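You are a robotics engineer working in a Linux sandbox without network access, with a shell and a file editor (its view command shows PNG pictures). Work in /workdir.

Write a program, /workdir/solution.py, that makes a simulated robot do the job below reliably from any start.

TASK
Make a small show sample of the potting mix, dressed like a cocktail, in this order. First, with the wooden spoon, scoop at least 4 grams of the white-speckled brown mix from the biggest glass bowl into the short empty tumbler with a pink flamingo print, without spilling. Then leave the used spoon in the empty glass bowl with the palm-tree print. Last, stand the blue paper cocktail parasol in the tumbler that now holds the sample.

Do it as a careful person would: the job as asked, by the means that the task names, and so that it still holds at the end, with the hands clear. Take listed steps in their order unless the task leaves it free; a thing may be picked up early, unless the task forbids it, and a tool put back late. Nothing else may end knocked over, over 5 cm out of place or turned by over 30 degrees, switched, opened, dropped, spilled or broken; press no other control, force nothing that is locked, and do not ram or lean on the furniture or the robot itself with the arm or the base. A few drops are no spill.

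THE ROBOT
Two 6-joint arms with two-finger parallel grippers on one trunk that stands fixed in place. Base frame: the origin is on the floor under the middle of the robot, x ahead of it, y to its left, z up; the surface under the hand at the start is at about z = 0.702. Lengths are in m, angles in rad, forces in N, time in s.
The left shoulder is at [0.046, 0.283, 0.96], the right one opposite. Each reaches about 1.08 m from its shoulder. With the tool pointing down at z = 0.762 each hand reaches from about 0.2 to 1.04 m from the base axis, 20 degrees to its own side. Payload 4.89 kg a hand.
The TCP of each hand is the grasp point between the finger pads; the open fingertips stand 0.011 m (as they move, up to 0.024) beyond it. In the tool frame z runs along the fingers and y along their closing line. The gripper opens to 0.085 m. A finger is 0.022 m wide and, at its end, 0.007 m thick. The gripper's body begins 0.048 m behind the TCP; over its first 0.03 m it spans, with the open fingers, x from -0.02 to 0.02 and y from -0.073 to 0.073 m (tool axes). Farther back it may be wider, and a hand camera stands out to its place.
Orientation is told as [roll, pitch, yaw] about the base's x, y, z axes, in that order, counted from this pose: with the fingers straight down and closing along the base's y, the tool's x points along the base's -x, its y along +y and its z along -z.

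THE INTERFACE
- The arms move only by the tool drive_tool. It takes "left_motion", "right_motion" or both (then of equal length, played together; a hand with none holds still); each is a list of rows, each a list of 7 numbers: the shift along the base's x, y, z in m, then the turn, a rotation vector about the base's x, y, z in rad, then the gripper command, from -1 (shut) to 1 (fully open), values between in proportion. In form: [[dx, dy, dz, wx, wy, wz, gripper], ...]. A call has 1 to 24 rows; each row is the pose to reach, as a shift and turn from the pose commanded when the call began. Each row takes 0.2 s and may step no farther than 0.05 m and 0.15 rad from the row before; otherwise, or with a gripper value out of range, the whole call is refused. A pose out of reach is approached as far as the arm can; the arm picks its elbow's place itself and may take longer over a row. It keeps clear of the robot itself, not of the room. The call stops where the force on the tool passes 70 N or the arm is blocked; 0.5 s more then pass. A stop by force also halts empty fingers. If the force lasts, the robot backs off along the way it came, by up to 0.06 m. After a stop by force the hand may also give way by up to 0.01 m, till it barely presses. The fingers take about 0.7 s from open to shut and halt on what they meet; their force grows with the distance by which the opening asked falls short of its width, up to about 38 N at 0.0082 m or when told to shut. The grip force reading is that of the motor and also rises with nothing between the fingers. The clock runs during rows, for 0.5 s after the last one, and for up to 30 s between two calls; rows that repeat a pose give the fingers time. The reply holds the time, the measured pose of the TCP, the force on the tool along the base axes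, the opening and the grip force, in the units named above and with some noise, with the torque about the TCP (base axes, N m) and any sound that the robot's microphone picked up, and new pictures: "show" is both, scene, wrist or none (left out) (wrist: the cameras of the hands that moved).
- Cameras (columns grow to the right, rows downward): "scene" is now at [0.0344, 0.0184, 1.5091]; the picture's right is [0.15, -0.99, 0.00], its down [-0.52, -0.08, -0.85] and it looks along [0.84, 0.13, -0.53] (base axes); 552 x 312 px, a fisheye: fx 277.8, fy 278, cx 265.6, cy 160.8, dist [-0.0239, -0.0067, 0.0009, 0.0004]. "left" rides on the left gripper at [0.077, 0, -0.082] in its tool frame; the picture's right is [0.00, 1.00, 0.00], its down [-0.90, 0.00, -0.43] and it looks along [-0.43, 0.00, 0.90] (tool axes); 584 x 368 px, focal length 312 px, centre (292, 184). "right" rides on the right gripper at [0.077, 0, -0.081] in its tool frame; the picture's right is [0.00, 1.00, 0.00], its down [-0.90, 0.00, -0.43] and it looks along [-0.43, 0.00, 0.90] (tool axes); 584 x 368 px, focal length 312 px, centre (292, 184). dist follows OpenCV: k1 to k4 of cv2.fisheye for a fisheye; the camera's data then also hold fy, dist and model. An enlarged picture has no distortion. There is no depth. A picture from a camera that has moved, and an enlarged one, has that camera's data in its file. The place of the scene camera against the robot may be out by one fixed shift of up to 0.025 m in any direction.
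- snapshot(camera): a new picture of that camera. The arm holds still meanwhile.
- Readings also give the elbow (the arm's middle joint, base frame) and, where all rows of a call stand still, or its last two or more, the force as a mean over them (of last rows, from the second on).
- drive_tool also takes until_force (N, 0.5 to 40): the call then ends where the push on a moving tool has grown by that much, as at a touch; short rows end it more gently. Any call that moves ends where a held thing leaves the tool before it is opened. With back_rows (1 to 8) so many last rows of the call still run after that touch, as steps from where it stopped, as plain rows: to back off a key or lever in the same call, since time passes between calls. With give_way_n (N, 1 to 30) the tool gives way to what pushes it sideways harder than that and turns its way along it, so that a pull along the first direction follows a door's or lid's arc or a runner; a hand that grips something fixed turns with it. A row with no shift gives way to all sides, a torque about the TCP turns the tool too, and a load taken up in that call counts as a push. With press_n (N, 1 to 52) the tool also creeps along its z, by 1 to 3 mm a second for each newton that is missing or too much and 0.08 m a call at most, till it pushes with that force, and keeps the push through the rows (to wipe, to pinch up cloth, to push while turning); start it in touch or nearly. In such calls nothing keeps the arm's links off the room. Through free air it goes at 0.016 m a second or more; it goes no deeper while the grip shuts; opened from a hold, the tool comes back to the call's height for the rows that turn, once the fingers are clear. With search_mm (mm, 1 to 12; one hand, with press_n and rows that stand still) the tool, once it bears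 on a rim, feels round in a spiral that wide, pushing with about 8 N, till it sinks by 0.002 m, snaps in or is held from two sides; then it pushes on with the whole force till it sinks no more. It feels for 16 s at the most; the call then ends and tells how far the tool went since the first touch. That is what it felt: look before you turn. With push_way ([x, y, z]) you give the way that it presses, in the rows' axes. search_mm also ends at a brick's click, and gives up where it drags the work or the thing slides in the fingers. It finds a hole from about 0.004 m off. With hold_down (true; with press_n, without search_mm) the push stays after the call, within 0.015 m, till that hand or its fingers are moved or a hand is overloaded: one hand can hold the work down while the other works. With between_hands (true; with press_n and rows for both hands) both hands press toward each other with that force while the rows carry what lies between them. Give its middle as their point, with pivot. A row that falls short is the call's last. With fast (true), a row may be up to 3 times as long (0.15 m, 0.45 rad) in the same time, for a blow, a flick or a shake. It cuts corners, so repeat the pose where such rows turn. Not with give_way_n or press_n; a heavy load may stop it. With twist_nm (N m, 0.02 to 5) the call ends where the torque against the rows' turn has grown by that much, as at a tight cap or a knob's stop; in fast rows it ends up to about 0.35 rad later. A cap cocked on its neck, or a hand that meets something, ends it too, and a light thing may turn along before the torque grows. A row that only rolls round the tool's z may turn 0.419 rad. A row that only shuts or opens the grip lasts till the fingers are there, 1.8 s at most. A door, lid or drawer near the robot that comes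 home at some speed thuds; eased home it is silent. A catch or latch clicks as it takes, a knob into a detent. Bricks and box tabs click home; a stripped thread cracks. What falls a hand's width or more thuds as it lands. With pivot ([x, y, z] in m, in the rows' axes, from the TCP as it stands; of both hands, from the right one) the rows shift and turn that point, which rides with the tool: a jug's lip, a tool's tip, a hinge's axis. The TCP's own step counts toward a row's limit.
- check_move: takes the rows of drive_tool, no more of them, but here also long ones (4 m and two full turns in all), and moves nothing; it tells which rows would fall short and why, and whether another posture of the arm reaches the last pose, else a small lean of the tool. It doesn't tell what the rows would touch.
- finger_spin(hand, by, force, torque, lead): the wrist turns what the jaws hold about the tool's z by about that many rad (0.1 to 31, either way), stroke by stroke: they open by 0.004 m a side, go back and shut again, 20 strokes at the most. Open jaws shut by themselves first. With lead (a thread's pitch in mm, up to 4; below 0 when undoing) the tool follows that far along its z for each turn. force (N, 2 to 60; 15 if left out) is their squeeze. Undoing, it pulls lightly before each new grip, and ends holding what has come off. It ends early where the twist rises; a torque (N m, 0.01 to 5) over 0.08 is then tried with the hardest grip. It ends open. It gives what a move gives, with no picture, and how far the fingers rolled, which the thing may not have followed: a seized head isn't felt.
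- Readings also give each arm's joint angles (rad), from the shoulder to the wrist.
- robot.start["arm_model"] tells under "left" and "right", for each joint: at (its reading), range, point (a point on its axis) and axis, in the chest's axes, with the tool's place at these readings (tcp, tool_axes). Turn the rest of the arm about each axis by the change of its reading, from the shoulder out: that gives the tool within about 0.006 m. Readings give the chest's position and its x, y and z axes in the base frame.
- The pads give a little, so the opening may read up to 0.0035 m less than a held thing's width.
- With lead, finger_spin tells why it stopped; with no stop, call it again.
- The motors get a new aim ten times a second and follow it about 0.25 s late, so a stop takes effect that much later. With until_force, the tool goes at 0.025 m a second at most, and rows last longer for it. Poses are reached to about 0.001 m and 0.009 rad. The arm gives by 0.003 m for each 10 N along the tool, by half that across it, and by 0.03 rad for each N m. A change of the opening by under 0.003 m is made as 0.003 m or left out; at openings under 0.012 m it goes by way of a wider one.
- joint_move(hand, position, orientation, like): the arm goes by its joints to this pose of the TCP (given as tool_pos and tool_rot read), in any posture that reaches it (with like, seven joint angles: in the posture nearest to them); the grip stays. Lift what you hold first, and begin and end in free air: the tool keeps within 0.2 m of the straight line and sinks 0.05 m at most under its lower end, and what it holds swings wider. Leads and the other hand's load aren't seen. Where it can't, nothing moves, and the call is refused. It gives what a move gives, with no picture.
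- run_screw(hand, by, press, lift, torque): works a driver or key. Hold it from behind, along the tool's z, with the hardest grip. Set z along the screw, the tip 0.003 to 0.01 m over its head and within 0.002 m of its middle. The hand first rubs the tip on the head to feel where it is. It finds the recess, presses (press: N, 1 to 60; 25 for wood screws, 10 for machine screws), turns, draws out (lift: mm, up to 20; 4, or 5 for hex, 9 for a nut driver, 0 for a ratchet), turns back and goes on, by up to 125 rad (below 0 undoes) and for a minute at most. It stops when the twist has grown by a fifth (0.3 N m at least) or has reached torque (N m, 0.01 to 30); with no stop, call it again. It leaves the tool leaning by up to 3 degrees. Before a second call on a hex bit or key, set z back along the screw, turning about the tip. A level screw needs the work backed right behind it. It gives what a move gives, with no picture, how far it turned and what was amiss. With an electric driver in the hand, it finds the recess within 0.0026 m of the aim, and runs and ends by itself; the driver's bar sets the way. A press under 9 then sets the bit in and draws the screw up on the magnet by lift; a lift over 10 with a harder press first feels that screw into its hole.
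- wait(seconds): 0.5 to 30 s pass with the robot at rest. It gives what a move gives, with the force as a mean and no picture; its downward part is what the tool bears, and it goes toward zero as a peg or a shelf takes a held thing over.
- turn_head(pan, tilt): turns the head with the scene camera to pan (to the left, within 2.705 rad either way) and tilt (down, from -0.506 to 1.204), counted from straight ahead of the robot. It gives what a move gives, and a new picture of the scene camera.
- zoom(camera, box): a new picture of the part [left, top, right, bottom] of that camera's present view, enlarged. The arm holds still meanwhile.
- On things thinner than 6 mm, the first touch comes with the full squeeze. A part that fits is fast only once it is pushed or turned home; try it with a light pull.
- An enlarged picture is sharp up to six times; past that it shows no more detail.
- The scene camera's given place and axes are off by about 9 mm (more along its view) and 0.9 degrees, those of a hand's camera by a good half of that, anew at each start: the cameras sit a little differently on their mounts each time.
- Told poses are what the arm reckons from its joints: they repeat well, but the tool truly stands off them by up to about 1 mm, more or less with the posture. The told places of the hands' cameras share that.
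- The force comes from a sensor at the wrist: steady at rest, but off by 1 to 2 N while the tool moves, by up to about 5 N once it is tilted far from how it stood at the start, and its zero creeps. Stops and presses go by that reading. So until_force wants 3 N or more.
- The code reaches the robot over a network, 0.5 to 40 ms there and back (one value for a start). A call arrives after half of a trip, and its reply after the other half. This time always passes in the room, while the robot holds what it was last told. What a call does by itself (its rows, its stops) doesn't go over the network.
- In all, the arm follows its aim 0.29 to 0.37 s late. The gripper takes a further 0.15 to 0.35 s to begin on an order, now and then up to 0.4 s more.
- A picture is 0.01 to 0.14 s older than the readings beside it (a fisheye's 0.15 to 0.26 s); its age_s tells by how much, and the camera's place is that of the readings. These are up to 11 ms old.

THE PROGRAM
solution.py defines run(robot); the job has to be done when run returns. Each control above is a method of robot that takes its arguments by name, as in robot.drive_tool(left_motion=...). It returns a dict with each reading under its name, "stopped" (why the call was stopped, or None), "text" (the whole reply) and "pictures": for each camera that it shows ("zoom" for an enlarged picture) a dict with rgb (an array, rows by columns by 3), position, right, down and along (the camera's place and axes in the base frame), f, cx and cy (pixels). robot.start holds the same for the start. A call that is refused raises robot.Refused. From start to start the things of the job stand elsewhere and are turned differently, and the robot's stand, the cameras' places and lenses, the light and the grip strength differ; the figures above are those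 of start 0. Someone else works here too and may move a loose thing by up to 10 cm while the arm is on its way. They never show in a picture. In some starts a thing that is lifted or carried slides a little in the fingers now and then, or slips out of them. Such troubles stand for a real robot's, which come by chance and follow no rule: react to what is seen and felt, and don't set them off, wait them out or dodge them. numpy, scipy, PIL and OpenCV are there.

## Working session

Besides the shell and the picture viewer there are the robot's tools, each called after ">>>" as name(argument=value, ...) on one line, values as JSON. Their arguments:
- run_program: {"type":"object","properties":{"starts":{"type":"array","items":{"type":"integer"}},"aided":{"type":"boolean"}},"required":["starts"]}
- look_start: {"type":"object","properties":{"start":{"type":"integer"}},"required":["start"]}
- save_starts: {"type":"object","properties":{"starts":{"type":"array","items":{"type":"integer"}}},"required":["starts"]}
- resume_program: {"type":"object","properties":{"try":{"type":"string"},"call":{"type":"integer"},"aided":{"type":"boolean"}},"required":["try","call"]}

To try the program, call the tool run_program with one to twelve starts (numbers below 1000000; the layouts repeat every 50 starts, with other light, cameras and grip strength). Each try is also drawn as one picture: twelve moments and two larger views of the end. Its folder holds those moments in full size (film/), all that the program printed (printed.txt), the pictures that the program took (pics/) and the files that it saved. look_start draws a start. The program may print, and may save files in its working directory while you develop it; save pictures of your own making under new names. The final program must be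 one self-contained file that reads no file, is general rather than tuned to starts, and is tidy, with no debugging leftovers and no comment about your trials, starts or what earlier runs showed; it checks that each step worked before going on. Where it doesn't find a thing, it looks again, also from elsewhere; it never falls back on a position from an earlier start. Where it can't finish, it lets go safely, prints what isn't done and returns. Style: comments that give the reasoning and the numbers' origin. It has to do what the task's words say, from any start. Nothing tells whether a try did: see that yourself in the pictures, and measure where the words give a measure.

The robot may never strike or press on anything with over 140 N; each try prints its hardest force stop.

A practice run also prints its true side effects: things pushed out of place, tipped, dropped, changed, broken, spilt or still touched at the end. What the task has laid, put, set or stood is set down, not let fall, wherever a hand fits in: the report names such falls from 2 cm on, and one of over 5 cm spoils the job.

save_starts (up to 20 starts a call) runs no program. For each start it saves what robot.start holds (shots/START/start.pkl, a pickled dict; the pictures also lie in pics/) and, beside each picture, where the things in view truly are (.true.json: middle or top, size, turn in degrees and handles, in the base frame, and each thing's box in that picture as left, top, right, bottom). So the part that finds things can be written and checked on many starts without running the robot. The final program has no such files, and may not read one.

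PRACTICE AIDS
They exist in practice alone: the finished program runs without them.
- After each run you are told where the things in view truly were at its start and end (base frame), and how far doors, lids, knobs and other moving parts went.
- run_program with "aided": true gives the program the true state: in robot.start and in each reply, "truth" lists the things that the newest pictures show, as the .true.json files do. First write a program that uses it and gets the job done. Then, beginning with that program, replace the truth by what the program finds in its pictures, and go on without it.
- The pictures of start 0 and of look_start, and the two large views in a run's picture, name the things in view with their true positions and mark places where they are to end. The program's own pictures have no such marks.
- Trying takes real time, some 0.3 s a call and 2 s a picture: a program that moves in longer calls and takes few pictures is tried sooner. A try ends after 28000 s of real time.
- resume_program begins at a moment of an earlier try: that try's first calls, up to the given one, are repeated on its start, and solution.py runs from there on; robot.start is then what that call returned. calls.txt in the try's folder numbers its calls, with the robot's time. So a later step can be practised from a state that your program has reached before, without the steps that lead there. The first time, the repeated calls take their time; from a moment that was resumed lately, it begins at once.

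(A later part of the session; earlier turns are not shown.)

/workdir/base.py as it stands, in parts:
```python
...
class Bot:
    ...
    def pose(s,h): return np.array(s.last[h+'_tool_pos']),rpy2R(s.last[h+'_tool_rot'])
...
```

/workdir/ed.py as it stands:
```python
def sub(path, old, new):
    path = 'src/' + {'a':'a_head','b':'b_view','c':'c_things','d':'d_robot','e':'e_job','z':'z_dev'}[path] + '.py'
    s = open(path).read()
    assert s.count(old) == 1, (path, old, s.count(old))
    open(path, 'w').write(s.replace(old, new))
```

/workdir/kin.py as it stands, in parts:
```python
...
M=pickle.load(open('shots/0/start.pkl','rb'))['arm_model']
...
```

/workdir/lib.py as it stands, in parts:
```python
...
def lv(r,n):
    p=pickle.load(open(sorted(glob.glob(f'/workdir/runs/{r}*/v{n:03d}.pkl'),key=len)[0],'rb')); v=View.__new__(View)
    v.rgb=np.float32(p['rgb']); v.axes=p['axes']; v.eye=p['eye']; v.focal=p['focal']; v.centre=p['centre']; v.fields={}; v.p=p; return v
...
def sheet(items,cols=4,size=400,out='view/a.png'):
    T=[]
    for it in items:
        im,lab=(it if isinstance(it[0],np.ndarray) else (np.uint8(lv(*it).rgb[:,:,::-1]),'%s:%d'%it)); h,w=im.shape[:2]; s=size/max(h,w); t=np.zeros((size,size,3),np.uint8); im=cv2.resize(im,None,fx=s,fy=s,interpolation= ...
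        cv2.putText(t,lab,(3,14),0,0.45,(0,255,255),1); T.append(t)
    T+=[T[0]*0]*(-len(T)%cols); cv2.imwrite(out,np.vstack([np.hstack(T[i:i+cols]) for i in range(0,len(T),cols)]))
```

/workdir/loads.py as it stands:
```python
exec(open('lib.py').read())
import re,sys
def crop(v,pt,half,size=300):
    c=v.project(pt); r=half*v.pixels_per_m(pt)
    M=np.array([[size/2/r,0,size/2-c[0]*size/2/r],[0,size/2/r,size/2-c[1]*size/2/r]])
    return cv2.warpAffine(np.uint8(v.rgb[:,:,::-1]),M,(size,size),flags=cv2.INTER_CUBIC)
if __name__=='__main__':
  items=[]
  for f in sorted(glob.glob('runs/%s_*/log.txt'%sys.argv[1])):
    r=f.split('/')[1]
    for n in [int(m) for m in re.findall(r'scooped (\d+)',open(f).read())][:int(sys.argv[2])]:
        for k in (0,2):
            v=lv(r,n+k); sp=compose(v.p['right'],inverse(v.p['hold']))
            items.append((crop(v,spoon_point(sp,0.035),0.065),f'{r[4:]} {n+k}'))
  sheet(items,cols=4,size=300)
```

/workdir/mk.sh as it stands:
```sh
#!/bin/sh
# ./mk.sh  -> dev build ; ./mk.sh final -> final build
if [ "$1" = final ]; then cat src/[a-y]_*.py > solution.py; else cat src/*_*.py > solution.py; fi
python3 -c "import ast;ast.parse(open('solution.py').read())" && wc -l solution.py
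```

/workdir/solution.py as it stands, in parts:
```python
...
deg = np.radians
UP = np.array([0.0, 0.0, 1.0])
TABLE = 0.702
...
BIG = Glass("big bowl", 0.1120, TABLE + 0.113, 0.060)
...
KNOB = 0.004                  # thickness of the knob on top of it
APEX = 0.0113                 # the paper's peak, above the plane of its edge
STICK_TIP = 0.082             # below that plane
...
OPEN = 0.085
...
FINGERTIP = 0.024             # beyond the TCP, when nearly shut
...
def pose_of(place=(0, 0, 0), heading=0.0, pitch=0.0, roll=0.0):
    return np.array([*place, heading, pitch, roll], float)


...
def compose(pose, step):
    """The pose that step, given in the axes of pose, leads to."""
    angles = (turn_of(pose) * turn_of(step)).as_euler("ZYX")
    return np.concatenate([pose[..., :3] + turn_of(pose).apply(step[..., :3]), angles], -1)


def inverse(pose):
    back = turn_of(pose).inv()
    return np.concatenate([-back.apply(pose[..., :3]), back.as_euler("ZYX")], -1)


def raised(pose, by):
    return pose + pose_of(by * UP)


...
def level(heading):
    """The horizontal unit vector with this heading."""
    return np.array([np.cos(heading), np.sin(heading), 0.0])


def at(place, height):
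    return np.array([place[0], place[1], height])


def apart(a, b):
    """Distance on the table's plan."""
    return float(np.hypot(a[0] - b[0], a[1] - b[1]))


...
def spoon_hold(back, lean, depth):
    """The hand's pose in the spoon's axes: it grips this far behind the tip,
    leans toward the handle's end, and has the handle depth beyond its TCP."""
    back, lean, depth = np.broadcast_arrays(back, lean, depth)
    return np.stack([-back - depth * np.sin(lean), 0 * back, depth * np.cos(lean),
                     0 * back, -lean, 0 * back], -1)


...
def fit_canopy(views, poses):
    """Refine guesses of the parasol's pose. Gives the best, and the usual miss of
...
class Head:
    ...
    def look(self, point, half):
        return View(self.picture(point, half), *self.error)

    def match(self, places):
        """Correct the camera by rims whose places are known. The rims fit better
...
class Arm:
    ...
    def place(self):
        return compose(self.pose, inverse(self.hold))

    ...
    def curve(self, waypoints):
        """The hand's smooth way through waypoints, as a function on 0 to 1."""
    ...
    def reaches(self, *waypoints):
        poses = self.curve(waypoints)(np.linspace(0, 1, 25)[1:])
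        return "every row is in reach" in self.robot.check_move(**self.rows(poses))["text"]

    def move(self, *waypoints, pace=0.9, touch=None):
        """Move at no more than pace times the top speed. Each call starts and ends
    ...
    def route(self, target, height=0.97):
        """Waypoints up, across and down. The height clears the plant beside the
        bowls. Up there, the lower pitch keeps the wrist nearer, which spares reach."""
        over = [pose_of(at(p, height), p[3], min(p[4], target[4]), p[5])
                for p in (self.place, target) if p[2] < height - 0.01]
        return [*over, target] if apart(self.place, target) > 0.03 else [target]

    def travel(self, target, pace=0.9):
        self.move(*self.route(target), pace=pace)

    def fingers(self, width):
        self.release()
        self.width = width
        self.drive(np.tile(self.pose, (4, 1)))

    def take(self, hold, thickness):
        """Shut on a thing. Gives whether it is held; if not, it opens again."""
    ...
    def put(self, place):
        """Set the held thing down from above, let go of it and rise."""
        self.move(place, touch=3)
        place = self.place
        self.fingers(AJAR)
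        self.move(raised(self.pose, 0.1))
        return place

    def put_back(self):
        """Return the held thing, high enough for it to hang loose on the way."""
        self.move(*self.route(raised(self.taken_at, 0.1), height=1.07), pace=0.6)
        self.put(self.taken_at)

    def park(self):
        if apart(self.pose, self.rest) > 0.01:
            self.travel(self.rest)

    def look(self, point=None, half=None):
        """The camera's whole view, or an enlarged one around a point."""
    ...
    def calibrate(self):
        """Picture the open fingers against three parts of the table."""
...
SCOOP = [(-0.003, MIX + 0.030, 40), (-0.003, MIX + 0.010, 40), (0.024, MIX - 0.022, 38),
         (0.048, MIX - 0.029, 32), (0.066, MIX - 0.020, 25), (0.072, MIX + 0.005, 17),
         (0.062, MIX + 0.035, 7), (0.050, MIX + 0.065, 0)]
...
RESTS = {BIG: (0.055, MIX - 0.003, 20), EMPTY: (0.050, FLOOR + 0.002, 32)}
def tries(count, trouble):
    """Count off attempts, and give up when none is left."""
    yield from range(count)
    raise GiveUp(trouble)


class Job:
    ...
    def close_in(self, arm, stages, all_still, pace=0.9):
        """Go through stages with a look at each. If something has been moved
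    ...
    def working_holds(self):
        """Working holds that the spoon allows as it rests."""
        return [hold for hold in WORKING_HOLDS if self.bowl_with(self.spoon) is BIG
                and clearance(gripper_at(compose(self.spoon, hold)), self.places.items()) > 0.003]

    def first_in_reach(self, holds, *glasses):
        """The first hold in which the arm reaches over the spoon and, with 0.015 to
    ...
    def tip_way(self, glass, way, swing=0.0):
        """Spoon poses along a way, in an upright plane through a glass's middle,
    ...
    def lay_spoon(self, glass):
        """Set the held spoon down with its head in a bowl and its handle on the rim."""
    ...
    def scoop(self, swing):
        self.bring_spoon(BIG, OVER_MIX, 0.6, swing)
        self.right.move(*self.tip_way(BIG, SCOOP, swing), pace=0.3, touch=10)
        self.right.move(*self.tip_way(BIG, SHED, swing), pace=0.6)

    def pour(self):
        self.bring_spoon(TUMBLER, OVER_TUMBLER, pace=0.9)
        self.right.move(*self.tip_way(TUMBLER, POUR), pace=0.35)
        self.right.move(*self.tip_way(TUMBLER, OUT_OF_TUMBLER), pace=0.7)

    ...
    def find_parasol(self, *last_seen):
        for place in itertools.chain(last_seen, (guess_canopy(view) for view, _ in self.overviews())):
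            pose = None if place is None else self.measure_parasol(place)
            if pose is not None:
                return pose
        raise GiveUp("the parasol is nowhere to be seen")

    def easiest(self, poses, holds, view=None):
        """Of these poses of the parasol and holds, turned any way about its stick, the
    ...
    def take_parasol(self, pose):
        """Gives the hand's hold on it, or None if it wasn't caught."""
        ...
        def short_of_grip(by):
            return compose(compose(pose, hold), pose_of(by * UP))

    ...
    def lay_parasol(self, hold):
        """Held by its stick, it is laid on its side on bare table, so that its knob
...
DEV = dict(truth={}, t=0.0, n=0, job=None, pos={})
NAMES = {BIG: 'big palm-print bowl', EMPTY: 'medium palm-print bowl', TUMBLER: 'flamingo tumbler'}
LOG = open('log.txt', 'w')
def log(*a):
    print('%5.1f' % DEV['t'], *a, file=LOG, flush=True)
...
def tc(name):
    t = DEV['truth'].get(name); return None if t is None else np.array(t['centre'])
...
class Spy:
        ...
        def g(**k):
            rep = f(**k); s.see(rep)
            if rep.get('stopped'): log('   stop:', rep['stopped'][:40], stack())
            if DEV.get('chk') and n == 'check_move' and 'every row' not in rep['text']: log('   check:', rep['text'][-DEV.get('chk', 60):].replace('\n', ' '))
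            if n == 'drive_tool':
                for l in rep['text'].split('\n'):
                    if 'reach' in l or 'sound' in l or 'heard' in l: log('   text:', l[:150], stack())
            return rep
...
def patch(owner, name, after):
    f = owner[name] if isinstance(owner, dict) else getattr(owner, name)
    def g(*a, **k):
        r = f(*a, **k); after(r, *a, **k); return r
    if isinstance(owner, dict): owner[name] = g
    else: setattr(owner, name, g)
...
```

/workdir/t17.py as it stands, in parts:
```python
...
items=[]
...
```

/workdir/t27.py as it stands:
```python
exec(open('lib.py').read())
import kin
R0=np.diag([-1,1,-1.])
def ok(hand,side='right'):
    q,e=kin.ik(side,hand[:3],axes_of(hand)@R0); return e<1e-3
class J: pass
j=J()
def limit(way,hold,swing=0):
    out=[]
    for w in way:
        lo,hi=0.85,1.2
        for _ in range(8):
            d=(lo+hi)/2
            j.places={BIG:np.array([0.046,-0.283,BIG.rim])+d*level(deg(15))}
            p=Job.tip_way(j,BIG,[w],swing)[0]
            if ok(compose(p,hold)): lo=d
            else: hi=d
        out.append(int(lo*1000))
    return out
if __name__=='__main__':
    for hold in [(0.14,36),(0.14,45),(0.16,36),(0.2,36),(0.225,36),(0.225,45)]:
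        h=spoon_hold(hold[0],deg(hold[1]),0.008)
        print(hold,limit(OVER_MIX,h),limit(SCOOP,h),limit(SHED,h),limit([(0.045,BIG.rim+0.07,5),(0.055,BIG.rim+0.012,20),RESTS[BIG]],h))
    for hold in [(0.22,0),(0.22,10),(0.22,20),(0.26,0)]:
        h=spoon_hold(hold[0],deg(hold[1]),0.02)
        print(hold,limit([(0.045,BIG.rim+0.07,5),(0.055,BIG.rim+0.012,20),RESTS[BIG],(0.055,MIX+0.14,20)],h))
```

View /workdir/runs/057_start21/film.png

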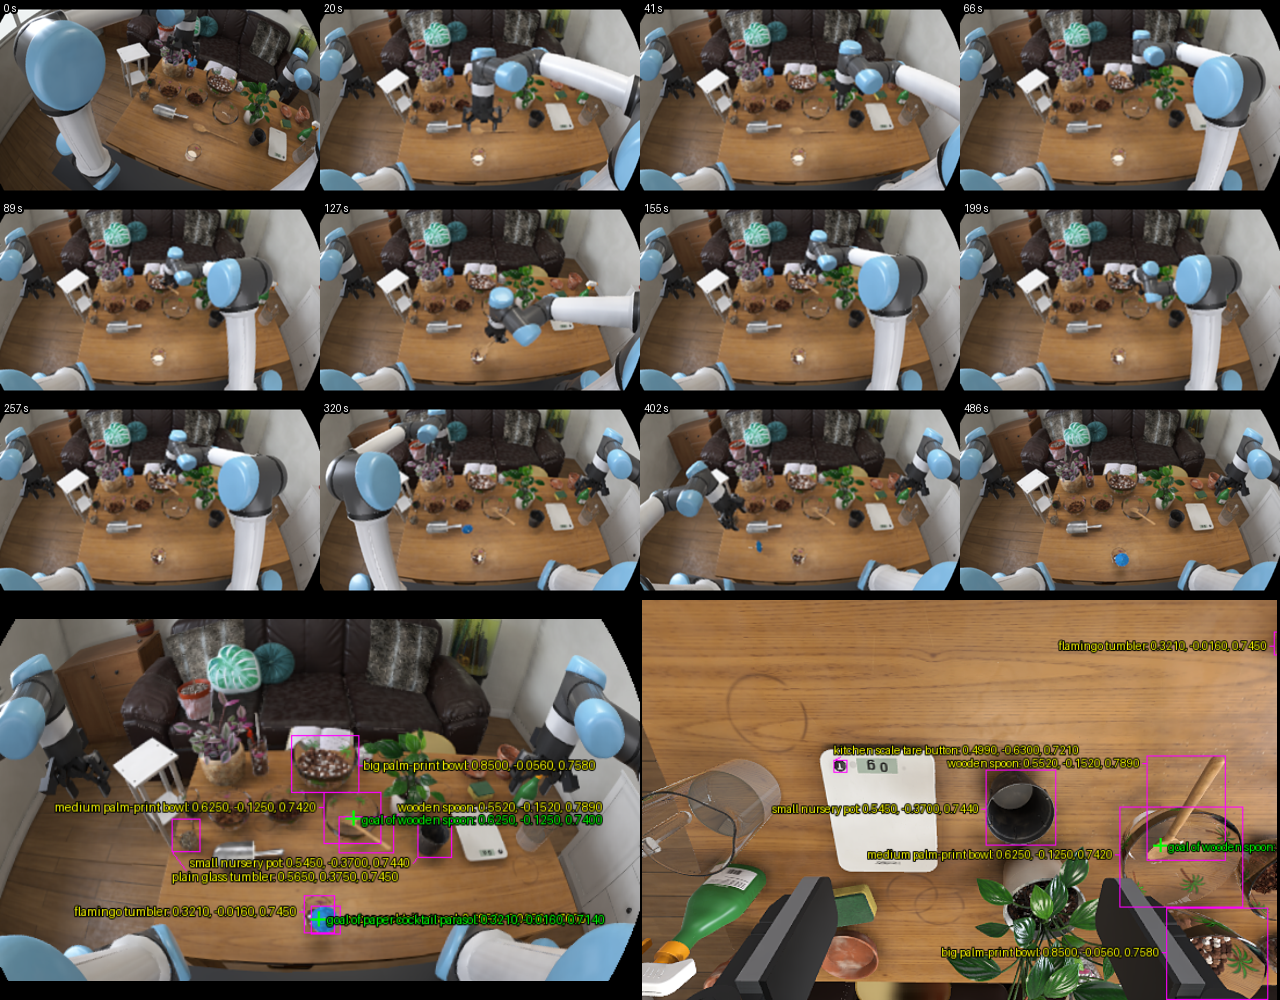

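```bash
cd /workdir && python3 - <<'E'
import glob,json,numpy as np
for s in (0,6,13):
    fs=glob.glob(f'shots/{s}/**/*scene*.true.json',recursive=True)
    T=json.load(open(fs[0]))
    T=T if isinstance(T,list) else T.get('things',T)
    print(s)
    for t in T: print('  ',t['name'],np.round(t['centre'],3),t.get('size'),t.get('tilt'))
E
```

```text
0
   wooden spoon [ 0.545 -0.165  0.71 ] [0.299, 0.048, 0.016] 0
   big palm-print bowl [ 0.9   -0.105  0.758] [0.227, 0.227, 0.113] 0
   flamingo tumbler [ 0.387 -0.022  0.745] [0.073, 0.071, 0.085] 0
   medium palm-print bowl [ 0.675 -0.175  0.742] [0.17, 0.17, 0.081] 0
   paper cocktail parasol [0.921 0.12  0.83 ] [0.067, 0.067, 0.1] 28
   small nursery pot [ 0.595 -0.42   0.744] [0.095, 0.095, 0.085] 0
   potted climbing plant [ 0.79  -0.37   0.815] [0.302, 0.312, 0.226] 0
   small flamingo bowl [0.71  0.195 0.738] [0.144, 0.144, 0.073] 0
   plain glass tumbler [0.615 0.325 0.745] [0.073, 0.071, 0.085] 0
   palm-print tumbler [0.74  0.335 0.745] [0.073, 0.071, 0.085] 0
   flour scoop [0.565 0.13  0.723] [0.219, 0.075, 0.041] 0
   flamingo stirrer [0.938 0.129 0.808] [0.021, 0.006, 0.196] 16
   spotted paper straw [0.942 0.115 0.825] [0.007, 0.006, 0.23] 17
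   small palm-print bowl [0.725 0.025 0.738] [0.144, 0.144, 0.073] 0
   potted tradescantia [0.909 0.259 0.863] [0.268, 0.2, 0.323] 0
   kitchen scale [ 0.635 -0.625  0.711] [0.17, 0.22, 0.018] 0
6
   wooden spoon [ 0.595 -0.065  0.71 ] [0.299, 0.048, 0.016] 0
   big palm-print bowl [ 0.95  -0.006  0.758] [0.227, 0.227, 0.113] 0
   flamingo tumbler [0.491 0.088 0.745] [0.073, 0.071, 0.085] 0
   medium palm-print bowl [ 0.725 -0.075  0.742] [0.17, 0.17, 0.081] 0
   paper cocktail parasol [0.971 0.219 0.83 ] [0.067, 0.067, 0.1] 28
   flour scoop [0.615 0.23  0.723] [0.219, 0.075, 0.041] 0
   plain glass tumbler [0.665 0.425 0.745] [0.073, 0.071, 0.085] 0
   small flamingo bowl [0.76  0.295 0.738] [0.144, 0.144, 0.073] 0
   small palm-print bowl [0.775 0.125 0.738] [0.144, 0.144, 0.073] 0
   small nursery pot [ 0.645 -0.32   0.744] [0.095, 0.095, 0.085] 0
   palm-print tumbler [0.79  0.435 0.745] [0.073, 0.071, 0.085] 0
   potted climbing plant [ 0.84  -0.27   0.815] [0.302, 0.312, 0.226] 0
   left table drawer [0.505 0.107 0.597] None None
13
   wooden spoon [ 0.495 -0.165  0.71 ] [0.299, 0.048, 0.016] 0
   big palm-print bowl [ 0.85  -0.106  0.758] [0.227, 0.227, 0.113] 0
   flamingo tumbler [ 0.287 -0.025  0.745] [0.073, 0.071, 0.085] 0
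   medium palm-print bowl [ 0.625 -0.175  0.742] [0.17, 0.17, 0.081] 0
   paper cocktail parasol [0.871 0.119 0.83 ] [0.067, 0.067, 0.1] 28
   small flamingo bowl [0.66  0.195 0.738] [0.144, 0.144, 0.073] 0
   plain glass tumbler [0.565 0.325 0.745] [0.073, 0.071, 0.085] 0
   palm-print tumbler [0.69  0.335 0.745] [0.073, 0.071, 0.085] 0
   flamingo stirrer [0.888 0.129 0.808] [0.021, 0.006, 0.196] 16
   flour scoop [0.515 0.13  0.723] [0.219, 0.075, 0.041] 0
   spotted paper straw [0.892 0.115 0.825] [0.007, 0.006, 0.23] 17
   small palm-print bowl [0.675 0.025 0.738] [0.144, 0.144, 0.073] 0
   potted tradescantia [0.859 0.259 0.863] [0.268, 0.2, 0.323] 0
   tall flamingo glass [0.879 0.12  0.782] [0.062, 0.06, 0.16] 0
   small nursery pot [ 0.545 -0.42   0.744] [0.095, 0.095, 0.085] 0
   potted climbing plant [ 0.74  -0.37   0.815] [0.302, 0.312, 0.226] 0
```

```bash
cd /workdir && cat runs/059_start21/printed.txt; grep -n "VARIANTS" runs/059_start21/solution.py; grep -E "easiest|taken|MOVED|stop" runs/062_start21/log.txt | cut -c1-170 | tail -22; tail -5 runs/062_start21/calls.txt; grep -A22 Traceback runs/062_start21/log.txt | grep File
```

```text
standing 0.0032 (-0.1 -0.8|9)(-1.0 -4.5|10)(-1.1 -4.4|11) LOST
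(22, 1, 5) lost in lift
(22, 1, 5) 0.0032 (0.1 -1.0|36)(-0.1 -1.3|37)(-0.0 -1.1|38)
(0, 1, 0) 0.0032 (0.7 -0.4|46)(0.1 -0.9|47)(0.3 -0.8|48) LOST
e(part, **options) for part in np.split(poses, calls))
  File "solution.py", line 715, in <genexpr>
    return all(self.drive(part, **options) for part in np.split(poses, calls))
               ~~~~~~~~~~^^^^^^^^^^^^^^^^^
  File "solution.py", line 683, in drive
    raise Slipped
<run_path>.Slipped

1462:VARIANTS=[(22,1,5),(22,1,5),(0,1,0),(0,0,0),(0,-1,0),(10,0,0),(22,0,0),(22,-1,0)]
1485:        for var in VARIANTS:
 27.7   easiest 2 (array([-4,  1, 36]), array([ 23. , -50.2,  23. ]))
 27.7   easiest 2 (array([-4,  1, 36]), array([ 68. , -50.2,  23. ]))
 27.7   easiest 2 (array([-3, -3, 36]), array([ 6. , 32.4, 54. ]))
 27.7   easiest 1 (array([ 0,  0, 35]), array([ 24.1,  56.8, -61.8]))
 45.7    * MOVED paper cocktail parasol [ 1 -2 -4] tilt 70 lay_parasol
 59.6   easiest 2 (array([-1, -4, 36]), array([ 70.3,  44.5, -19.8]))
 75.8 parasol taken True 0.0032 [ 0  1 -1]
 75.8   easiest 1 (array([-4,  0, 36]), array([  0., -22.,   0.]))
109.3   easiest 1 (array([ 0,  0, 35]), array([-1.3, -7.9,  9.8]))
120.3 parasol taken True 0.0036 [0 0 0]
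120.3   easiest 2 (array([-4,  1, 36]), array([-22. ,  50.2, -23. ]))
120.3   easiest 2 (array([-4,  2, 36]), array([  5.9,  42.7, -41.1]))
120.3   easiest 2 (array([-4,  0, 36]), array([90., 53., -0.]))
120.3   easiest 2 None
120.3   easiest 2 None
120.3   easiest 2 (array([-4, -1, 36]), array([ 67. , -50.2, -23. ]))
120.3   easiest 2 (array([-4, -1, 36]), array([-68. ,  50.2,  23. ]))
120.3   easiest 2 (array([-4,  1, 36]), array([-67. ,  50.2, -23. ]))
120.3   easiest 1 (array([ 0,  0, 35]), array([ 24.1,  56.8, -61.8]))
137.6    * MOVED paper cocktail parasol [ 3 -2 -5] tilt 70 lay_parasol
    raise GiveUp(f"the {self.side} arm stopped short ({stopped or 'out of reach'})")
<run_path>.GiveUp: the left arm stopped short (out of reach)
190 130.9 s drive_tool
191 135.8 s drive_tool
192 137.6 s drive_tool
193 139.1 s drive_tool
194 141.5 s drive_tool
  File "solution.py", line 1484, in run
  File "solution.py", line 1342, in stand_parasol
  File "solution.py", line 1226, in find_parasol
  File "solution.py", line 1226, in <genexpr>
  File "solution.py", line 875, in overviews
  File "solution.py", line 759, in park
  File "solution.py", line 725, in travel
  File "solution.py", line 715, in move
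```

```bash
cd /workdir && grep -E "easiest|taken|MOVED|stop|canopy" runs/062_start18/log.txt | cut -c1-150 | head -30; python3 - <<'E'
exec(open('loads.py').read().split("if __name__")[0])
fs=sorted(glob.glob('runs/062_start18/v*.pkl')); print(len(fs))
sheet([('062_start18',n) for n in range(7,16)],cols=3,size=400)
E
```

```text
 17.2   canopy 5 2 [909 115 853] 33.8 28 miss 0.5 [-1 -3  6]
 17.2   canopy 5 2 [909 115 853] 146.2 28 miss 0.5 [-1  3 58]
 17.2   easiest 1 (array([ 0,  0, 35]), array([ -5.1, -32.6,   9.4]))
 19.7   canopy 6 1 [907 117 857] 33.8 28 miss 0.4 [ 2 -3  2]
 19.7   canopy 6 1 [907 117 857] 33.8 28 miss 0.4 [ 2 -3  2]
 20.9   canopy 7 1 [907 118 857] 33.8 28 miss 0.6 [ 2 -3  2]
 20.9   canopy 7 2 [906 117 859] 28.4 28 miss 0.2 [0 0 0]
 22.0   canopy 8 1 [906 118 858] 28.4 28 miss 0.2 [0 0 0]
 22.0   canopy 8 3 [905 118 859] 27.6 28 miss 0.2 [ 0  1 -1]
 25.3    * MOVED flamingo stirrer [-2 -1  0] tilt 15 take_parasol
 27.1 parasol taken True 0.0036 [0 2 0]
 27.1   canopy 9 1 [853 112 962] 27.7 29 miss 0.2 [0 2 0]
 27.1   easiest 2 (array([-4,  0, 36]), array([ 0., 53.,  0.]))
 27.1   easiest 2 (array([-3,  3, 36]), array([ -6. ,  32.4, -54. ]))
 27.1   easiest 2 (array([-4,  1, 36]), array([ 68. ,  50.2, -23. ]))
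 27.1   easiest 2 None
 27.1   easiest 2 None
 27.1   easiest 2 (array([-4,  1, 36]), array([ 23. , -50.2,  23. ]))
 27.1   easiest 2 (array([-4, -1, 36]), array([-68. ,  50.2,  23. ]))
 27.1   easiest 2 (array([-3, -3, 36]), array([ 6. , 32.4, 54. ]))
 27.1   easiest 1 (array([ 0,  0, 35]), array([ 24.1,  56.8, -61.8]))
 30.0    stop: stopped in row 5 (left hand): the held t lay_parasol
 40.0   canopy 14 2 [753 108 718] 30.4 148 miss 1.0 [11  9 63]
 40.0   canopy 14 2 [753 108 718] 149.6 148 miss 1.0 [11 -9  2]
 42.9   canopy 15 2 [747 107 721] 135.9 148 miss 0.7 [-7  1  5]
 42.9   canopy 15 2 [747 107 721] 44.2 148 miss 0.7 [-7 -1 59]
 42.9   canopy 15 2 [747 110 724] 29.8 148 miss 0.8 [-9 -7 54]
 42.9   canopy 15 2 [748 110 723] 152.3 148 miss 0.9 [-9  7  8]
 42.9   easiest 5 None
 42.9   easiest 5 None
57
```

```bash
cd /workdir && tail -32 runs/062_start21/log.txt | head -8 | cut -c1-220; grep "text:" runs/062_start21/log.txt | cut -c1-250; python3 - <<'E'
exec(open('t27.py').read().split("if __name__")[0])
fs=sorted(glob.glob('runs/062_start21/v*.pkl')); print(len(fs))
v=lv('062_start21',len(fs)); print(v.p['left'],v.p['stack'],v.p['truth']['paper cocktail parasol']['centre'])
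print(np.array(kin.M['left']['range']), kin.M['left']['at'])
E
```

```text
137.6    * MOVED paper cocktail parasol [ 3 -2 -5] tilt 70 lay_parasol
141.5    text: left hand out of reach, approached as far as the arm can: row 9 (row 9: the arm would meet the robot's body; short by 0.006 m and 0.052 rad) stand_parasol>find_parasol>overviews
Traceback (most recent call last):
  File "solution.py", line 1484, in run
    j.stand_parasol(); print('ok')
    ~~~~~~~~~~~~~~~^^
  File "solution.py", line 1342, in stand_parasol
    pose, settings = self.find_parasol(), 0
141.5    text: left hand out of reach, approached as far as the arm can: row 9 (row 9: the arm would meet the robot's body; short by 0.006 m and 0.052 rad) stand_parasol>find_parasol>overviews
37
[ 0.272 -0.044  0.94  -0.017 -0.14   0.091] lay_parasol [0.282, -0.038, 0.874]
[[-2.967  2.967]
 [-1.658  1.955]
 [ 0.     0.   ]
 [ 0.035  2.862]
 [-1.152  4.765]
 [-2.967  2.967]
 [-3.054  3.054]] [0.1014, 0.2789, 0.0, 1.39312, 1.6729, 1.5708, 0.1014]
```

```bash
cd /workdir && grep -E "easiest 1|taken|MOVED|stop|parasol set" runs/051_start113/log.txt | cut -c1-170 | tail -40; echo; grep -E "easiest 1|taken|MOVED|stop|parasol set" runs/052_start113/log.txt | cut -c1-170 | tail -20; echo; tail -32 runs/057_start21/calls.txt | tr '\n' ';'
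```

```text
1103.9   easiest 1 (array([-17,   0, -38]), array([90., 22.,  0.]))
1120.1    * MOVED paper cocktail parasol [  1   9 -16] tilt 70 stand_parasol>lay_parasol
1147.6 parasol taken True 0.003 [ 1  1 -3]
1147.6   easiest 1 (array([-4,  0, 36]), array([ -0., -22.,   0.]))
1161.3    stop: stopped in row 2 (left hand): the force  stand_parasol>set_parasol
1164.7 parasol set -150.0 [-1 -1 -1]
1182.0   easiest 1 (array([ 0,  0, 35]), array([-0. , -8.6, 12.8]))
1193.5 parasol taken True 0.0034 [1 0 0]
1200.2    * MOVED paper cocktail parasol [ -37  -15 -142] tilt 27 
1210.1    * MOVED flamingo stirrer [ 1 -1  0] tilt 13 stand_parasol>find_parasol>measure_parasol
1211.6   easiest 1 (array([ 0,  0, 35]), array([  1.3, -22.5,  -3.3]))
1222.6    stop: stopped in row 6 (left hand): the held t stand_parasol>take_parasol
1225.5    * MOVED paper cocktail parasol [-9 -2 -1] tilt 148 stand_parasol>find_parasol>measure_parasol
1252.7    stop: stopped in row 6 (left hand): the held t stand_parasol>take_parasol
1282.4 parasol taken True 0.0042 [0 1 1]
1282.4   easiest 1 (array([ -9,   0, -55]), array([90., 52.,  0.]))
1298.2    * MOVED paper cocktail parasol [  6   7 -10] tilt 70 stand_parasol>lay_parasol
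1322.2 parasol taken True 0.003 [-1  0  1]
1322.2   easiest 1 (array([-4,  0, 36]), array([  0., -22.,   0.]))
1336.6 parasol set -150.0 [-1 -1  0]
1353.8   easiest 1 (array([ 0,  0, 35]), array([-1.2, -7.8,  8.8]))
1364.8 parasol taken True 0.0034 [0 1 1]
1372.2    * MOVED paper cocktail parasol [ -59  -16 -132] tilt 7 
1373.8    * MOVED paper cocktail parasol [-7 -4 -2] tilt 19 
1377.8    * MOVED paper cocktail parasol [-6 -4 -4] tilt 29 
1382.0    * MOVED flamingo stirrer [-1  0  1] tilt 13 stand_parasol>find_parasol>measure_parasol
1382.0    * MOVED spotted paper straw [0 3 0] tilt 16 stand_parasol>find_parasol>measure_parasol
1383.5   easiest 1 (array([ 0,  0, 35]), array([ -4.7, -20. ,  14. ]))
1394.5 parasol taken True 0.0034 [0 0 0]
1394.5   easiest 1 (array([ 0,  0, 35]), array([0., 0., 0.]))
1406.9 parasol set -150.0 [-1 -1  0]
1422.9   easiest 1 (array([ 0,  0, 35]), array([-0. , -6. , 10.8]))
1433.8 parasol taken True 0.0034 [0 0 1]
1443.4    * MOVED paper cocktail parasol [ -48  -11 -153] tilt 15 
1453.6    * MOVED flamingo stirrer [ 1  1 -1] tilt 14 stand_parasol>find_parasol>measure_parasol
1453.6    * MOVED spotted paper straw [1 1 0] tilt 17 stand_parasol>find_parasol>measure_parasol
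1455.2   easiest 1 (array([ 0,  0, 35]), array([ -0. , -17.9,   6.9]))
1466.0 parasol taken True 0.0034 [0 1 0]
1466.0   easiest 1 (array([ 0,  0, 35]), array([0., 0., 0.]))
1479.1 parasol set -150.0 [-1 -1  0]


366 448.0 s check_move;367 448.0 s check_move;368 451.9 s drive_tool;369 451.9 s zoom;370 452.9 s drive_tool;371 453.0 s zoom;372 454.0 s drive_tool;373 454.1 s zoom;374 455.6 s drive_tool;375 457.4 s drive_tool;376 459.2 s drive_tool;377 459.2 s check_move;378 459.3 s check_move;379 463.3 s drive_tool;380 467.4 s drive_tool;381 467.4 s zoom;382 467.5 s snapshot;383 468.6 s drive_tool;384 468.6 s zoom;385 468.8 s snapshot;386 469.8 s drive_tool;387 472.4 s drive_tool;388 474.3 s drive_tool;389 475.7 s drive_tool;390 475.7 s check_move;391 479.4 s drive_tool;392 479.4 s zoom;393 479.4 s check_move;394 480.9 s drive_tool;395 480.9 s zoom;396 481.3 s zoom;397 486.4 s drive_tool;grep: runs/052_start113/log.txt: No such file or directory
```

```bash
cd /workdir && cp -r src src_bak6 && grep -h "text:" runs/0[3-6]*/log.txt | grep reach | cut -c1-230 | sort | uniq -c | sort -rn | head -20
```

```text
      1 557.1    text: left hand out of reach, approached as far as the arm can: row 18 (row 18: the arm would meet the robot's body; short by 0.006 m and 0.0 rad) stand_parasol>take_parasol>close_in
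      1 425.6    text: right hand out of reach, approached as far as the arm can: row 4 (row 4: joint 3 at its end (1 is at the shoulder); short by 0.009 m and 0.0 rad) leave_spoon>grip_spoon>close_in
      1 379.9    text: right hand out of reach, approached as far as the arm can: row 4 (row 4: joint 3 at its end (1 is at the shoulder); short by 0.009 m and 0.0 rad) leave_spoon>grip_spoon>close_in
      1 297.8    text: left hand out of reach, approached as far as the arm can: row 10 (row 10: joint 6 at its end (1 is at the shoulder); short by 0.003 m and 0.052 rad) take_parasol>close_in
      1 280.9    text: left hand out of reach, approached as far as the arm can: row 8 (row 8: the arm would meet the other arm; short by 0.005 m and 0.0 rad) 
      1 141.5    text: left hand out of reach, approached as far as the arm can: row 9 (row 9: the arm would meet the robot's body; short by 0.006 m and 0.052 rad) stand_parasol>find_parasol>overviews
      1 1034.2    text: left hand out of reach, approached as far as the arm can: row 13 (row 13: joint 3 at its end (1 is at the shoulder); short by 0.024 m and 0.017 rad) 
```

```bash
cd /workdir && python3 - <<'E'
from ed import sub
sub('a','''class Slipped(Exception):''','''class OutOfReach(GiveUp):
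    """A move was not begun, since the arm couldn't finish it."""


class Slipped(Exception):''')
sub('d','''        gently. With touch, stop at so many N, and give False if that happened."""
        way = self.curve(waypoints)
''','''        gently. With touch, stop at so many N, and give False if that happened."""
        if not self.reaches(*waypoints):
            raise OutOfReach(f"a place is out of the {self.side} arm's reach")
        way = self.curve(waypoints)
''')
sub('d','''        """Waypoints up, across and down. The height clears the plant beside the
        bowls. Up there, the lower pitch keeps the wrist nearer, which spares reach."""
        over = [pose_of(at(p, height), p[3], min(p[4], target[4]), p[5])
                for p in (self.place, target) if p[2] < height - 0.01]
        return [*over, target] if apart(self.place, target) > 0.03 else [target]
''','''        """Waypoints up, across and down. The height clears the plant beside the
        bowls. Up there, the lower pitch keeps the wrist nearer, which spares reach;
        where that brings the arm against its trunk, it goes level instead."""
        ends = [p for p in (self.place, target) if p[2] < height - 0.01 and apart(self.place, target) > 0.03]
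        way = [*(pose_of(at(p, height), p[3], min(p[4], target[4]), p[5]) for p in ends), target]
        return way if self.reaches(*way) else [*(pose_of(at(p, height), p[3]) for p in ends), target]
''')
sub('d','''        """Return the held thing, high enough for it to hang loose on the way."""
        self.move(*self.route(raised(self.taken_at, 0.1), height=1.07), pace=0.6)
''','''        """Return the held thing, if possible high enough for it to hang loose on the way."""
        above = raised(self.taken_at, 0.1)
        high = self.route(above, height=1.07)
        self.move(*(high if self.reaches(*high) else self.route(above)), pace=0.6)
''')
sub('d','''        if not self.reaches(hand):
            return False
        self.width = OPEN
''','''        if not self.reaches(*self.route(hand)):
            return False
        self.width = OPEN
''')
sub('e','''# hand camera. The fingers then fit inside the big bowl.
WORKING_HOLDS = [spoon_hold(back, deg(36), 0.008) for back in (0.14, 0.135, 0.13)]
''','''# hand camera. The fingers then fit inside the big bowl. The last one has them
# outside it; it gives the mix more leverage, but reaches 0.1 farther.
WORKING_HOLDS = [spoon_hold(back, deg(lean), 0.008) for back, lean in ((0.14, 36), (0.135, 36), (0.13, 36), (0.22, 45))]
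''')
sub('e','''    def first_in_reach(self, holds, *glasses):
        """The first hold in which the arm reaches over the spoon and, with 0.015 to
        spare, over its rest in these bowls."""
        poses = [raised(self.spoon, 0.14)]
        for glass in glasses:
            ahead, _, pitch = RESTS[glass]
            poses += self.tip_way(glass, [(ahead + 0.015, glass.rim, pitch)])
        return next((h for h in holds if all(self.right.reaches(compose(p, h)) for p in poses)), None)
''','''    def first_in_reach(self, holds, *poses):
        """The first hold in which the arm reaches over the spoon and, with 0.015 to
        spare, brings it to these poses."""
        poses = [raised(self.spoon, 0.14), *(pose + pose_of(0.015 * level(pose[3])) for pose in poses)]
        return next((h for h in holds if all(self.right.reaches(compose(p, h)) for p in poses)), None)
''')
sub('e','''        through = self.first_in_reach(holds, glass)
''','''        ahead, _, pitch = RESTS[glass]
        through = self.first_in_reach(holds, *self.tip_way(glass, [(ahead, glass.rim + 0.012, pitch)]))
''')
sub('e','''        """Take the resting spoon to a bowl. If it lies so hemmed in that no hold
        suits both ends of the way, it is only moved to where there is more room."""''','''        """Take the resting spoon to a bowl. If the hold doesn't suit both ends of
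        the way, the spoon is only moved to where there is room for another."""''')
sub('e','''        if through is not None:
            return self.lay_spoon(glass)
''','''        if through is not None:
            with suppress(OutOfReach):
                return self.lay_spoon(glass)
''')
sub('e','''            hold = self.first_in_reach(self.working_holds(), BIG)
''','''            hold = self.first_in_reach(self.working_holds(), *self.tip_way(BIG, SCOOP[:3]))
''')
sub('e','''                # A scoop leaves a furrow, so further ones go to either side of it.
                self.scoop(swing=deg((0, 12, -12)[count % 3]))
                self.pour()
''','''                # If the bowl is moved out of this hold's reach, the next round takes another.
                with suppress(OutOfReach):
                    # A scoop leaves a furrow, so further ones go to either side of it.
                    self.scoop(swing=deg((0, 12, -12)[count % 3]))
                    self.pour()
''')
E
cat > /tmp/v.txt <<'E'
VARIANTS=[(0,0,0),(0,-1,0),(0,-2,0),(10,-0.5,0),(22,1,5),(0,-1,0)]
E
./mk.sh && cat /tmp/v.txt exp_knob.py >> solution.py
```

```text
1472 solution.py
```

>>> run_program(starts=[102], aided=true)

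```text
start 102: the program ran to its end; ended at 374 s after 756 calls; force stops 0; side effects: none; picture: runs/065_start102/film.png
truly, at the start (base frame, m): wooden spoon middle [0.595, -0.165, 0.71], turned 88.0 degrees; big palm-print bowl middle [0.95, -0.106, 0.758], turned -90.0 degrees; flamingo tumbler middle [0.448, 0.01, 0.745], turned -57.0 degrees; medium palm-print bowl middle [0.725, -0.175, 0.742], turned -85.0 degrees; paper cocktail parasol middle [0.971, 0.119, 0.83], turned -85.0 degrees; small flamingo bowl middle [0.76, 0.195, 0.738], turned -35.0 degrees; plain glass tumbler middle [0.665, 0.325, 0.745], turned -20.0 degrees; flour scoop middle [0.615, 0.13, 0.723], turned -86.0 degrees; palm-print tumbler middle [0.79, 0.335, 0.745], turned 0.0 degrees; small nursery pot middle [0.645, -0.42, 0.744], turned -90.0 degrees; small palm-print bowl middle [0.775, 0.025, 0.738], turned -70.0 degrees; flamingo stirrer middle [0.988, 0.129, 0.808], turned -89.0 degrees; potted climbing plant middle [0.84, -0.37, 0.815], turned -90.0 degrees; potted tradescantia middle [0.959, 0.258, 0.863], turned -90.0 degrees
truly, at the end (base frame, m): wooden spoon middle [0.595, -0.165, 0.71], turned 88.0 degrees; big palm-print bowl middle [0.95, -0.106, 0.758], turned -90.0 degrees; flamingo tumbler middle [0.448, 0.01, 0.745], turned -57.0 degrees; medium palm-print bowl middle [0.725, -0.175, 0.742], turned -85.0 degrees; paper cocktail parasol middle [0.415, 0.16, 0.72], turned 39.0 degrees; flour scoop middle [0.615, 0.13, 0.723], turned -86.0 degrees; plain glass tumbler middle [0.665, 0.325, 0.745], turned -20.0 degrees; left table drawer middle [0.505, 0.007, 0.597], slid to 0.0 (shut 0.0, open 0.3); small flamingo bowl middle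 [0.76, 0.195, 0.738], turned -35.0 degrees; palm-print tumbler middle [0.79, 0.335, 0.745], turned 0.0 degrees; small palm-print bowl middle [0.775, 0.025, 0.738], turned -70.0 degrees
truly, parts that move: pull-out reading board slides from 0 (shut) to 150 (open) mm: 150 at the start, 150 to 150 on the way, 150 at the end; left table drawer slides from 0 (shut) to 300 (open) mm: 0 at the start, 0 to 0 on the way, 0 at the end
standing 0.0033 (-0.3 -0.6|9)(-1.1 -1.2|10)(-1.2 -1.5|11)
(0, 0, 0) 0.0037 (-0.4 -0.0|19)(-0.2 0.2|20)(-0.5 -0.2|21)
(0, -1, 0) 0.0033 (-2.0 -2.5|29)(-2.8 -2.8|30)(-2.4 -2.2|31)
(0, -2, 0) 0.0037 (-1.4 -2.5|39)(-1.7 -2.1|40)(-1.4 -2.1|41)
(10, -0.5, 0) 0.0037 (-0.0 -1.2|49)(-0.9 -0.4|50)(-1.3 -0.5|51)
(22, 1, 5) 0.0033 (1.5 -0.4|59)(0.7 -0.5|60)(0.6 -0.5|61)
(0, -1, 0) missed
```

```bash
cd /workdir && python3 - <<'E'
from ed import sub
sub('c','''def parasol_hold(height, lean, corner=0.0):
    """The hand's pose in the parasol's axes: its fingers lean this far from the
    stick, and their tips meet it at this height, corner off their middle."""
    return compose(pose_of(height * UP, pitch=lean), pose_of((-np.sign(lean) * corner, 0, FINGERTIP)))''',
'''def parasol_hold(height, lean, depth=0.0):
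    """The hand's pose in the parasol's axes: its fingers lean this far from the
    stick, meet it at this height, and go depth beyond it."""
    return compose(pose_of(height * UP, pitch=lean), pose_of((FINGERTIP - depth) * UP))''')
sub('e','''# The fingertips take the parasol's knob right down to its paper: straight on if
# it stands; and if it lies, at the paper's own slope and just clear of it, since a
# touch would send it skidding. Where the knob is out of reach, they take the stick:
# near its tip and deeply, or higher up and less so where a glass or the table is close.
# Their leans keep the camera off the table when the parasol is laid down.
STANDING_HOLDS = [parasol_hold(APEX - 0.0005, 0)]
LYING_HOLDS = [parasol_hold(APEX + 0.001, lean, 0.005) for lean in deg([-22, 22])]
STICK_HOLDS = [[compose(parasol_hold(height - STICK_TIP, lean), pose_of(-depth * UP))
                for lean in deg([-115, -100, 100, 115, 130])]
               for height, depth in ((0.035, 0.012), (0.047, 0.007), (0.06, 0.007))]
''','''# The parasol's knob is under 0.005 long, so the fingertips go right down to the
# paper. If it lies, they stop just clear of that, since a touch would send it
# skidding; they may then lean by a little less than the paper's slope of 20 degrees.
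STANDING_HOLDS = [parasol_hold(APEX - 0.0005, 0)]
LYING_HOLDS = [parasol_hold(APEX, lean) for lean in deg([-14, 14])]
# Where the knob is out of reach they take the stick: deeply, or less so where a
# glass or the table is close. Their leans let the parasol be laid on its side.
STICK_HOLDS = [[parasol_hold(height - STICK_TIP, lean, depth) for lean in deg([-115, -100, 100, 115, 130])]
               for height, depth in ((0.035, 0.012), (0.047, 0.007), (0.06, 0.007), (0.012, 0.007))]
''')
sub('e','''    def take_parasol(self, pose):
        """Gives the hand's hold on it, or None if it wasn't caught."""''','''    def take_parasol(self, pose, slack):
        """Gives the hand's hold on it, or None if it wasn't caught. On the knob, the
        fingertips have to come within slack of the paper's peak."""''')
sub('e','''        arm.width = 0.02
        if not self.close_in(arm, map(short_of_grip, (0.11, 0.06, 0.02)), still):
            return None
        arm.move(short_of_grip(0), touch=3)
        taken = arm.take(pose_of(), KNOB)
''','''        def shallow():
            seen, miss = fit_canopy([arm.look(pose[:3], 0.055)], [pose])
            fingertips = compose(inverse(seen), compose(arm.pose, pose_of(-FINGERTIP * UP)))
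            return miss < 0.001 and fingertips[2] > APEX + slack

        arm.width = 0.02
        try:
            if not self.close_in(arm, map(short_of_grip, (0.115, 0.06, 0.02)), still):
                return None
            arm.move(short_of_grip(0), touch=3)
        except OutOfReach:
            return None
        taken = arm.take(pose_of(), KNOB)
        if taken and shallow():
            arm.fingers(0.02)
            taken = False
''')
sub('e','''for near in (raised(hand, 0.1), compose(hand, pose_of(0.11 * UP))))''','''for near in (raised(hand, 0.115), compose(hand, pose_of(0.115 * UP))))''')
sub('e','''        for _ in tries(14, "the parasol doesn't come to stand in the tumbler"):
            was_set = False
            with suppress(Slipped):
                hold = self.take_parasol(pose)
''','''        for count in tries(14, "the parasol doesn't come to stand in the tumbler"):
            was_set = False
            with suppress(Slipped):
                # A look is good to 0.0005; if no hold is deep enough, less will have to do.
                hold = self.take_parasol(pose, slack=0.001 + 0.0001 * count)
''')
sub('e','''        """Put back whatever a hand still holds, and draw the hands clear."""
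        for arm in (self.right, self.left):
            with suppress(GiveUp, Slipped, arm.robot.Refused):
                if arm.taken_at is not None:
                    arm.put_back()
            with suppress(GiveUp, Slipped, arm.robot.Refused):
                arm.park()
''','''        """Put back whatever a hand still holds, or failing that set it straight
        down, and draw the hands clear."""
        for arm in (self.right, self.left):
            troubles = suppress(GiveUp, Slipped, arm.robot.Refused)
            with troubles:
                if arm.taken_at is not None:
                    arm.put_back()
            with troubles:
                if arm.taken_at is not None:
                    arm.put(raised(arm.place, TABLE - arm.place[2]))
            with troubles:
                arm.park()
''')
sub('z','''lambda r, s, p: log('parasol taken',''','''lambda r, s, p, slack: log('parasol taken',''')
E
cat > exp_knob2.py <<'E'

def run(robot):
    spy = Spy(robot); j = Job(spy); arm = j.left
    def seat():
        v = DEV['lastfit']; ft = compose(inverse(v[0]), compose(arm.pose, pose_of(-FINGERTIP * UP)))
        t = DEV['truth'].get('paper cocktail parasol')
        return 'h %.1f miss %.1f' % ((ft[2] - APEX) * 1000, v[1] * 1000)
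    patch(globals(), 'fit_canopy', lambda r, vs, p: (DEV.update(lastfit=r), arm.taken_at is not None and print(seat(), end='; ')))
    try:
        arm.calibrate(); j.right.park()
        j.head.look(np.array([0.6, -0.05, 0.75]), 0.4)
        j.places = {g: at(tc(n), g.rim) for g, n in NAMES.items()}; j.head.match(j.places)
        pose = None
        for k in range(CYCLES):
            pose = j.find_parasol(*([] if pose is None else [pose[:3]]))
            try:
                hold = j.take_parasol(pose, slack=0.001)
                if hold is None: print('missed'); continue
                p = compose(arm.pose, inverse(hold)); fit_canopy([arm.look(p[:3], 0.055)], [p])
                _, h = j.easiest([pose_of((0.42, 0.1, 0.87))], [hold])
                arm.travel(compose(pose_of((0.42, 0.1, 0.87)), h)); fit_canopy([arm.look(np.array((0.42, 0.1, 0.87)), 0.055)], [compose(arm.pose, inverse(hold))])
                pose = j.lay_parasol(hold); print('S' if hold[2] < 0 else 'K', 'laid')
            except Slipped: print('LOST')
    except Exception: traceback.print_exc(file=LOG); print(traceback.format_exc()[-300:])
E
./mk.sh && (echo CYCLES=7; cat exp_knob2.py) >> solution.py
```

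```text
1489 solution.py
```

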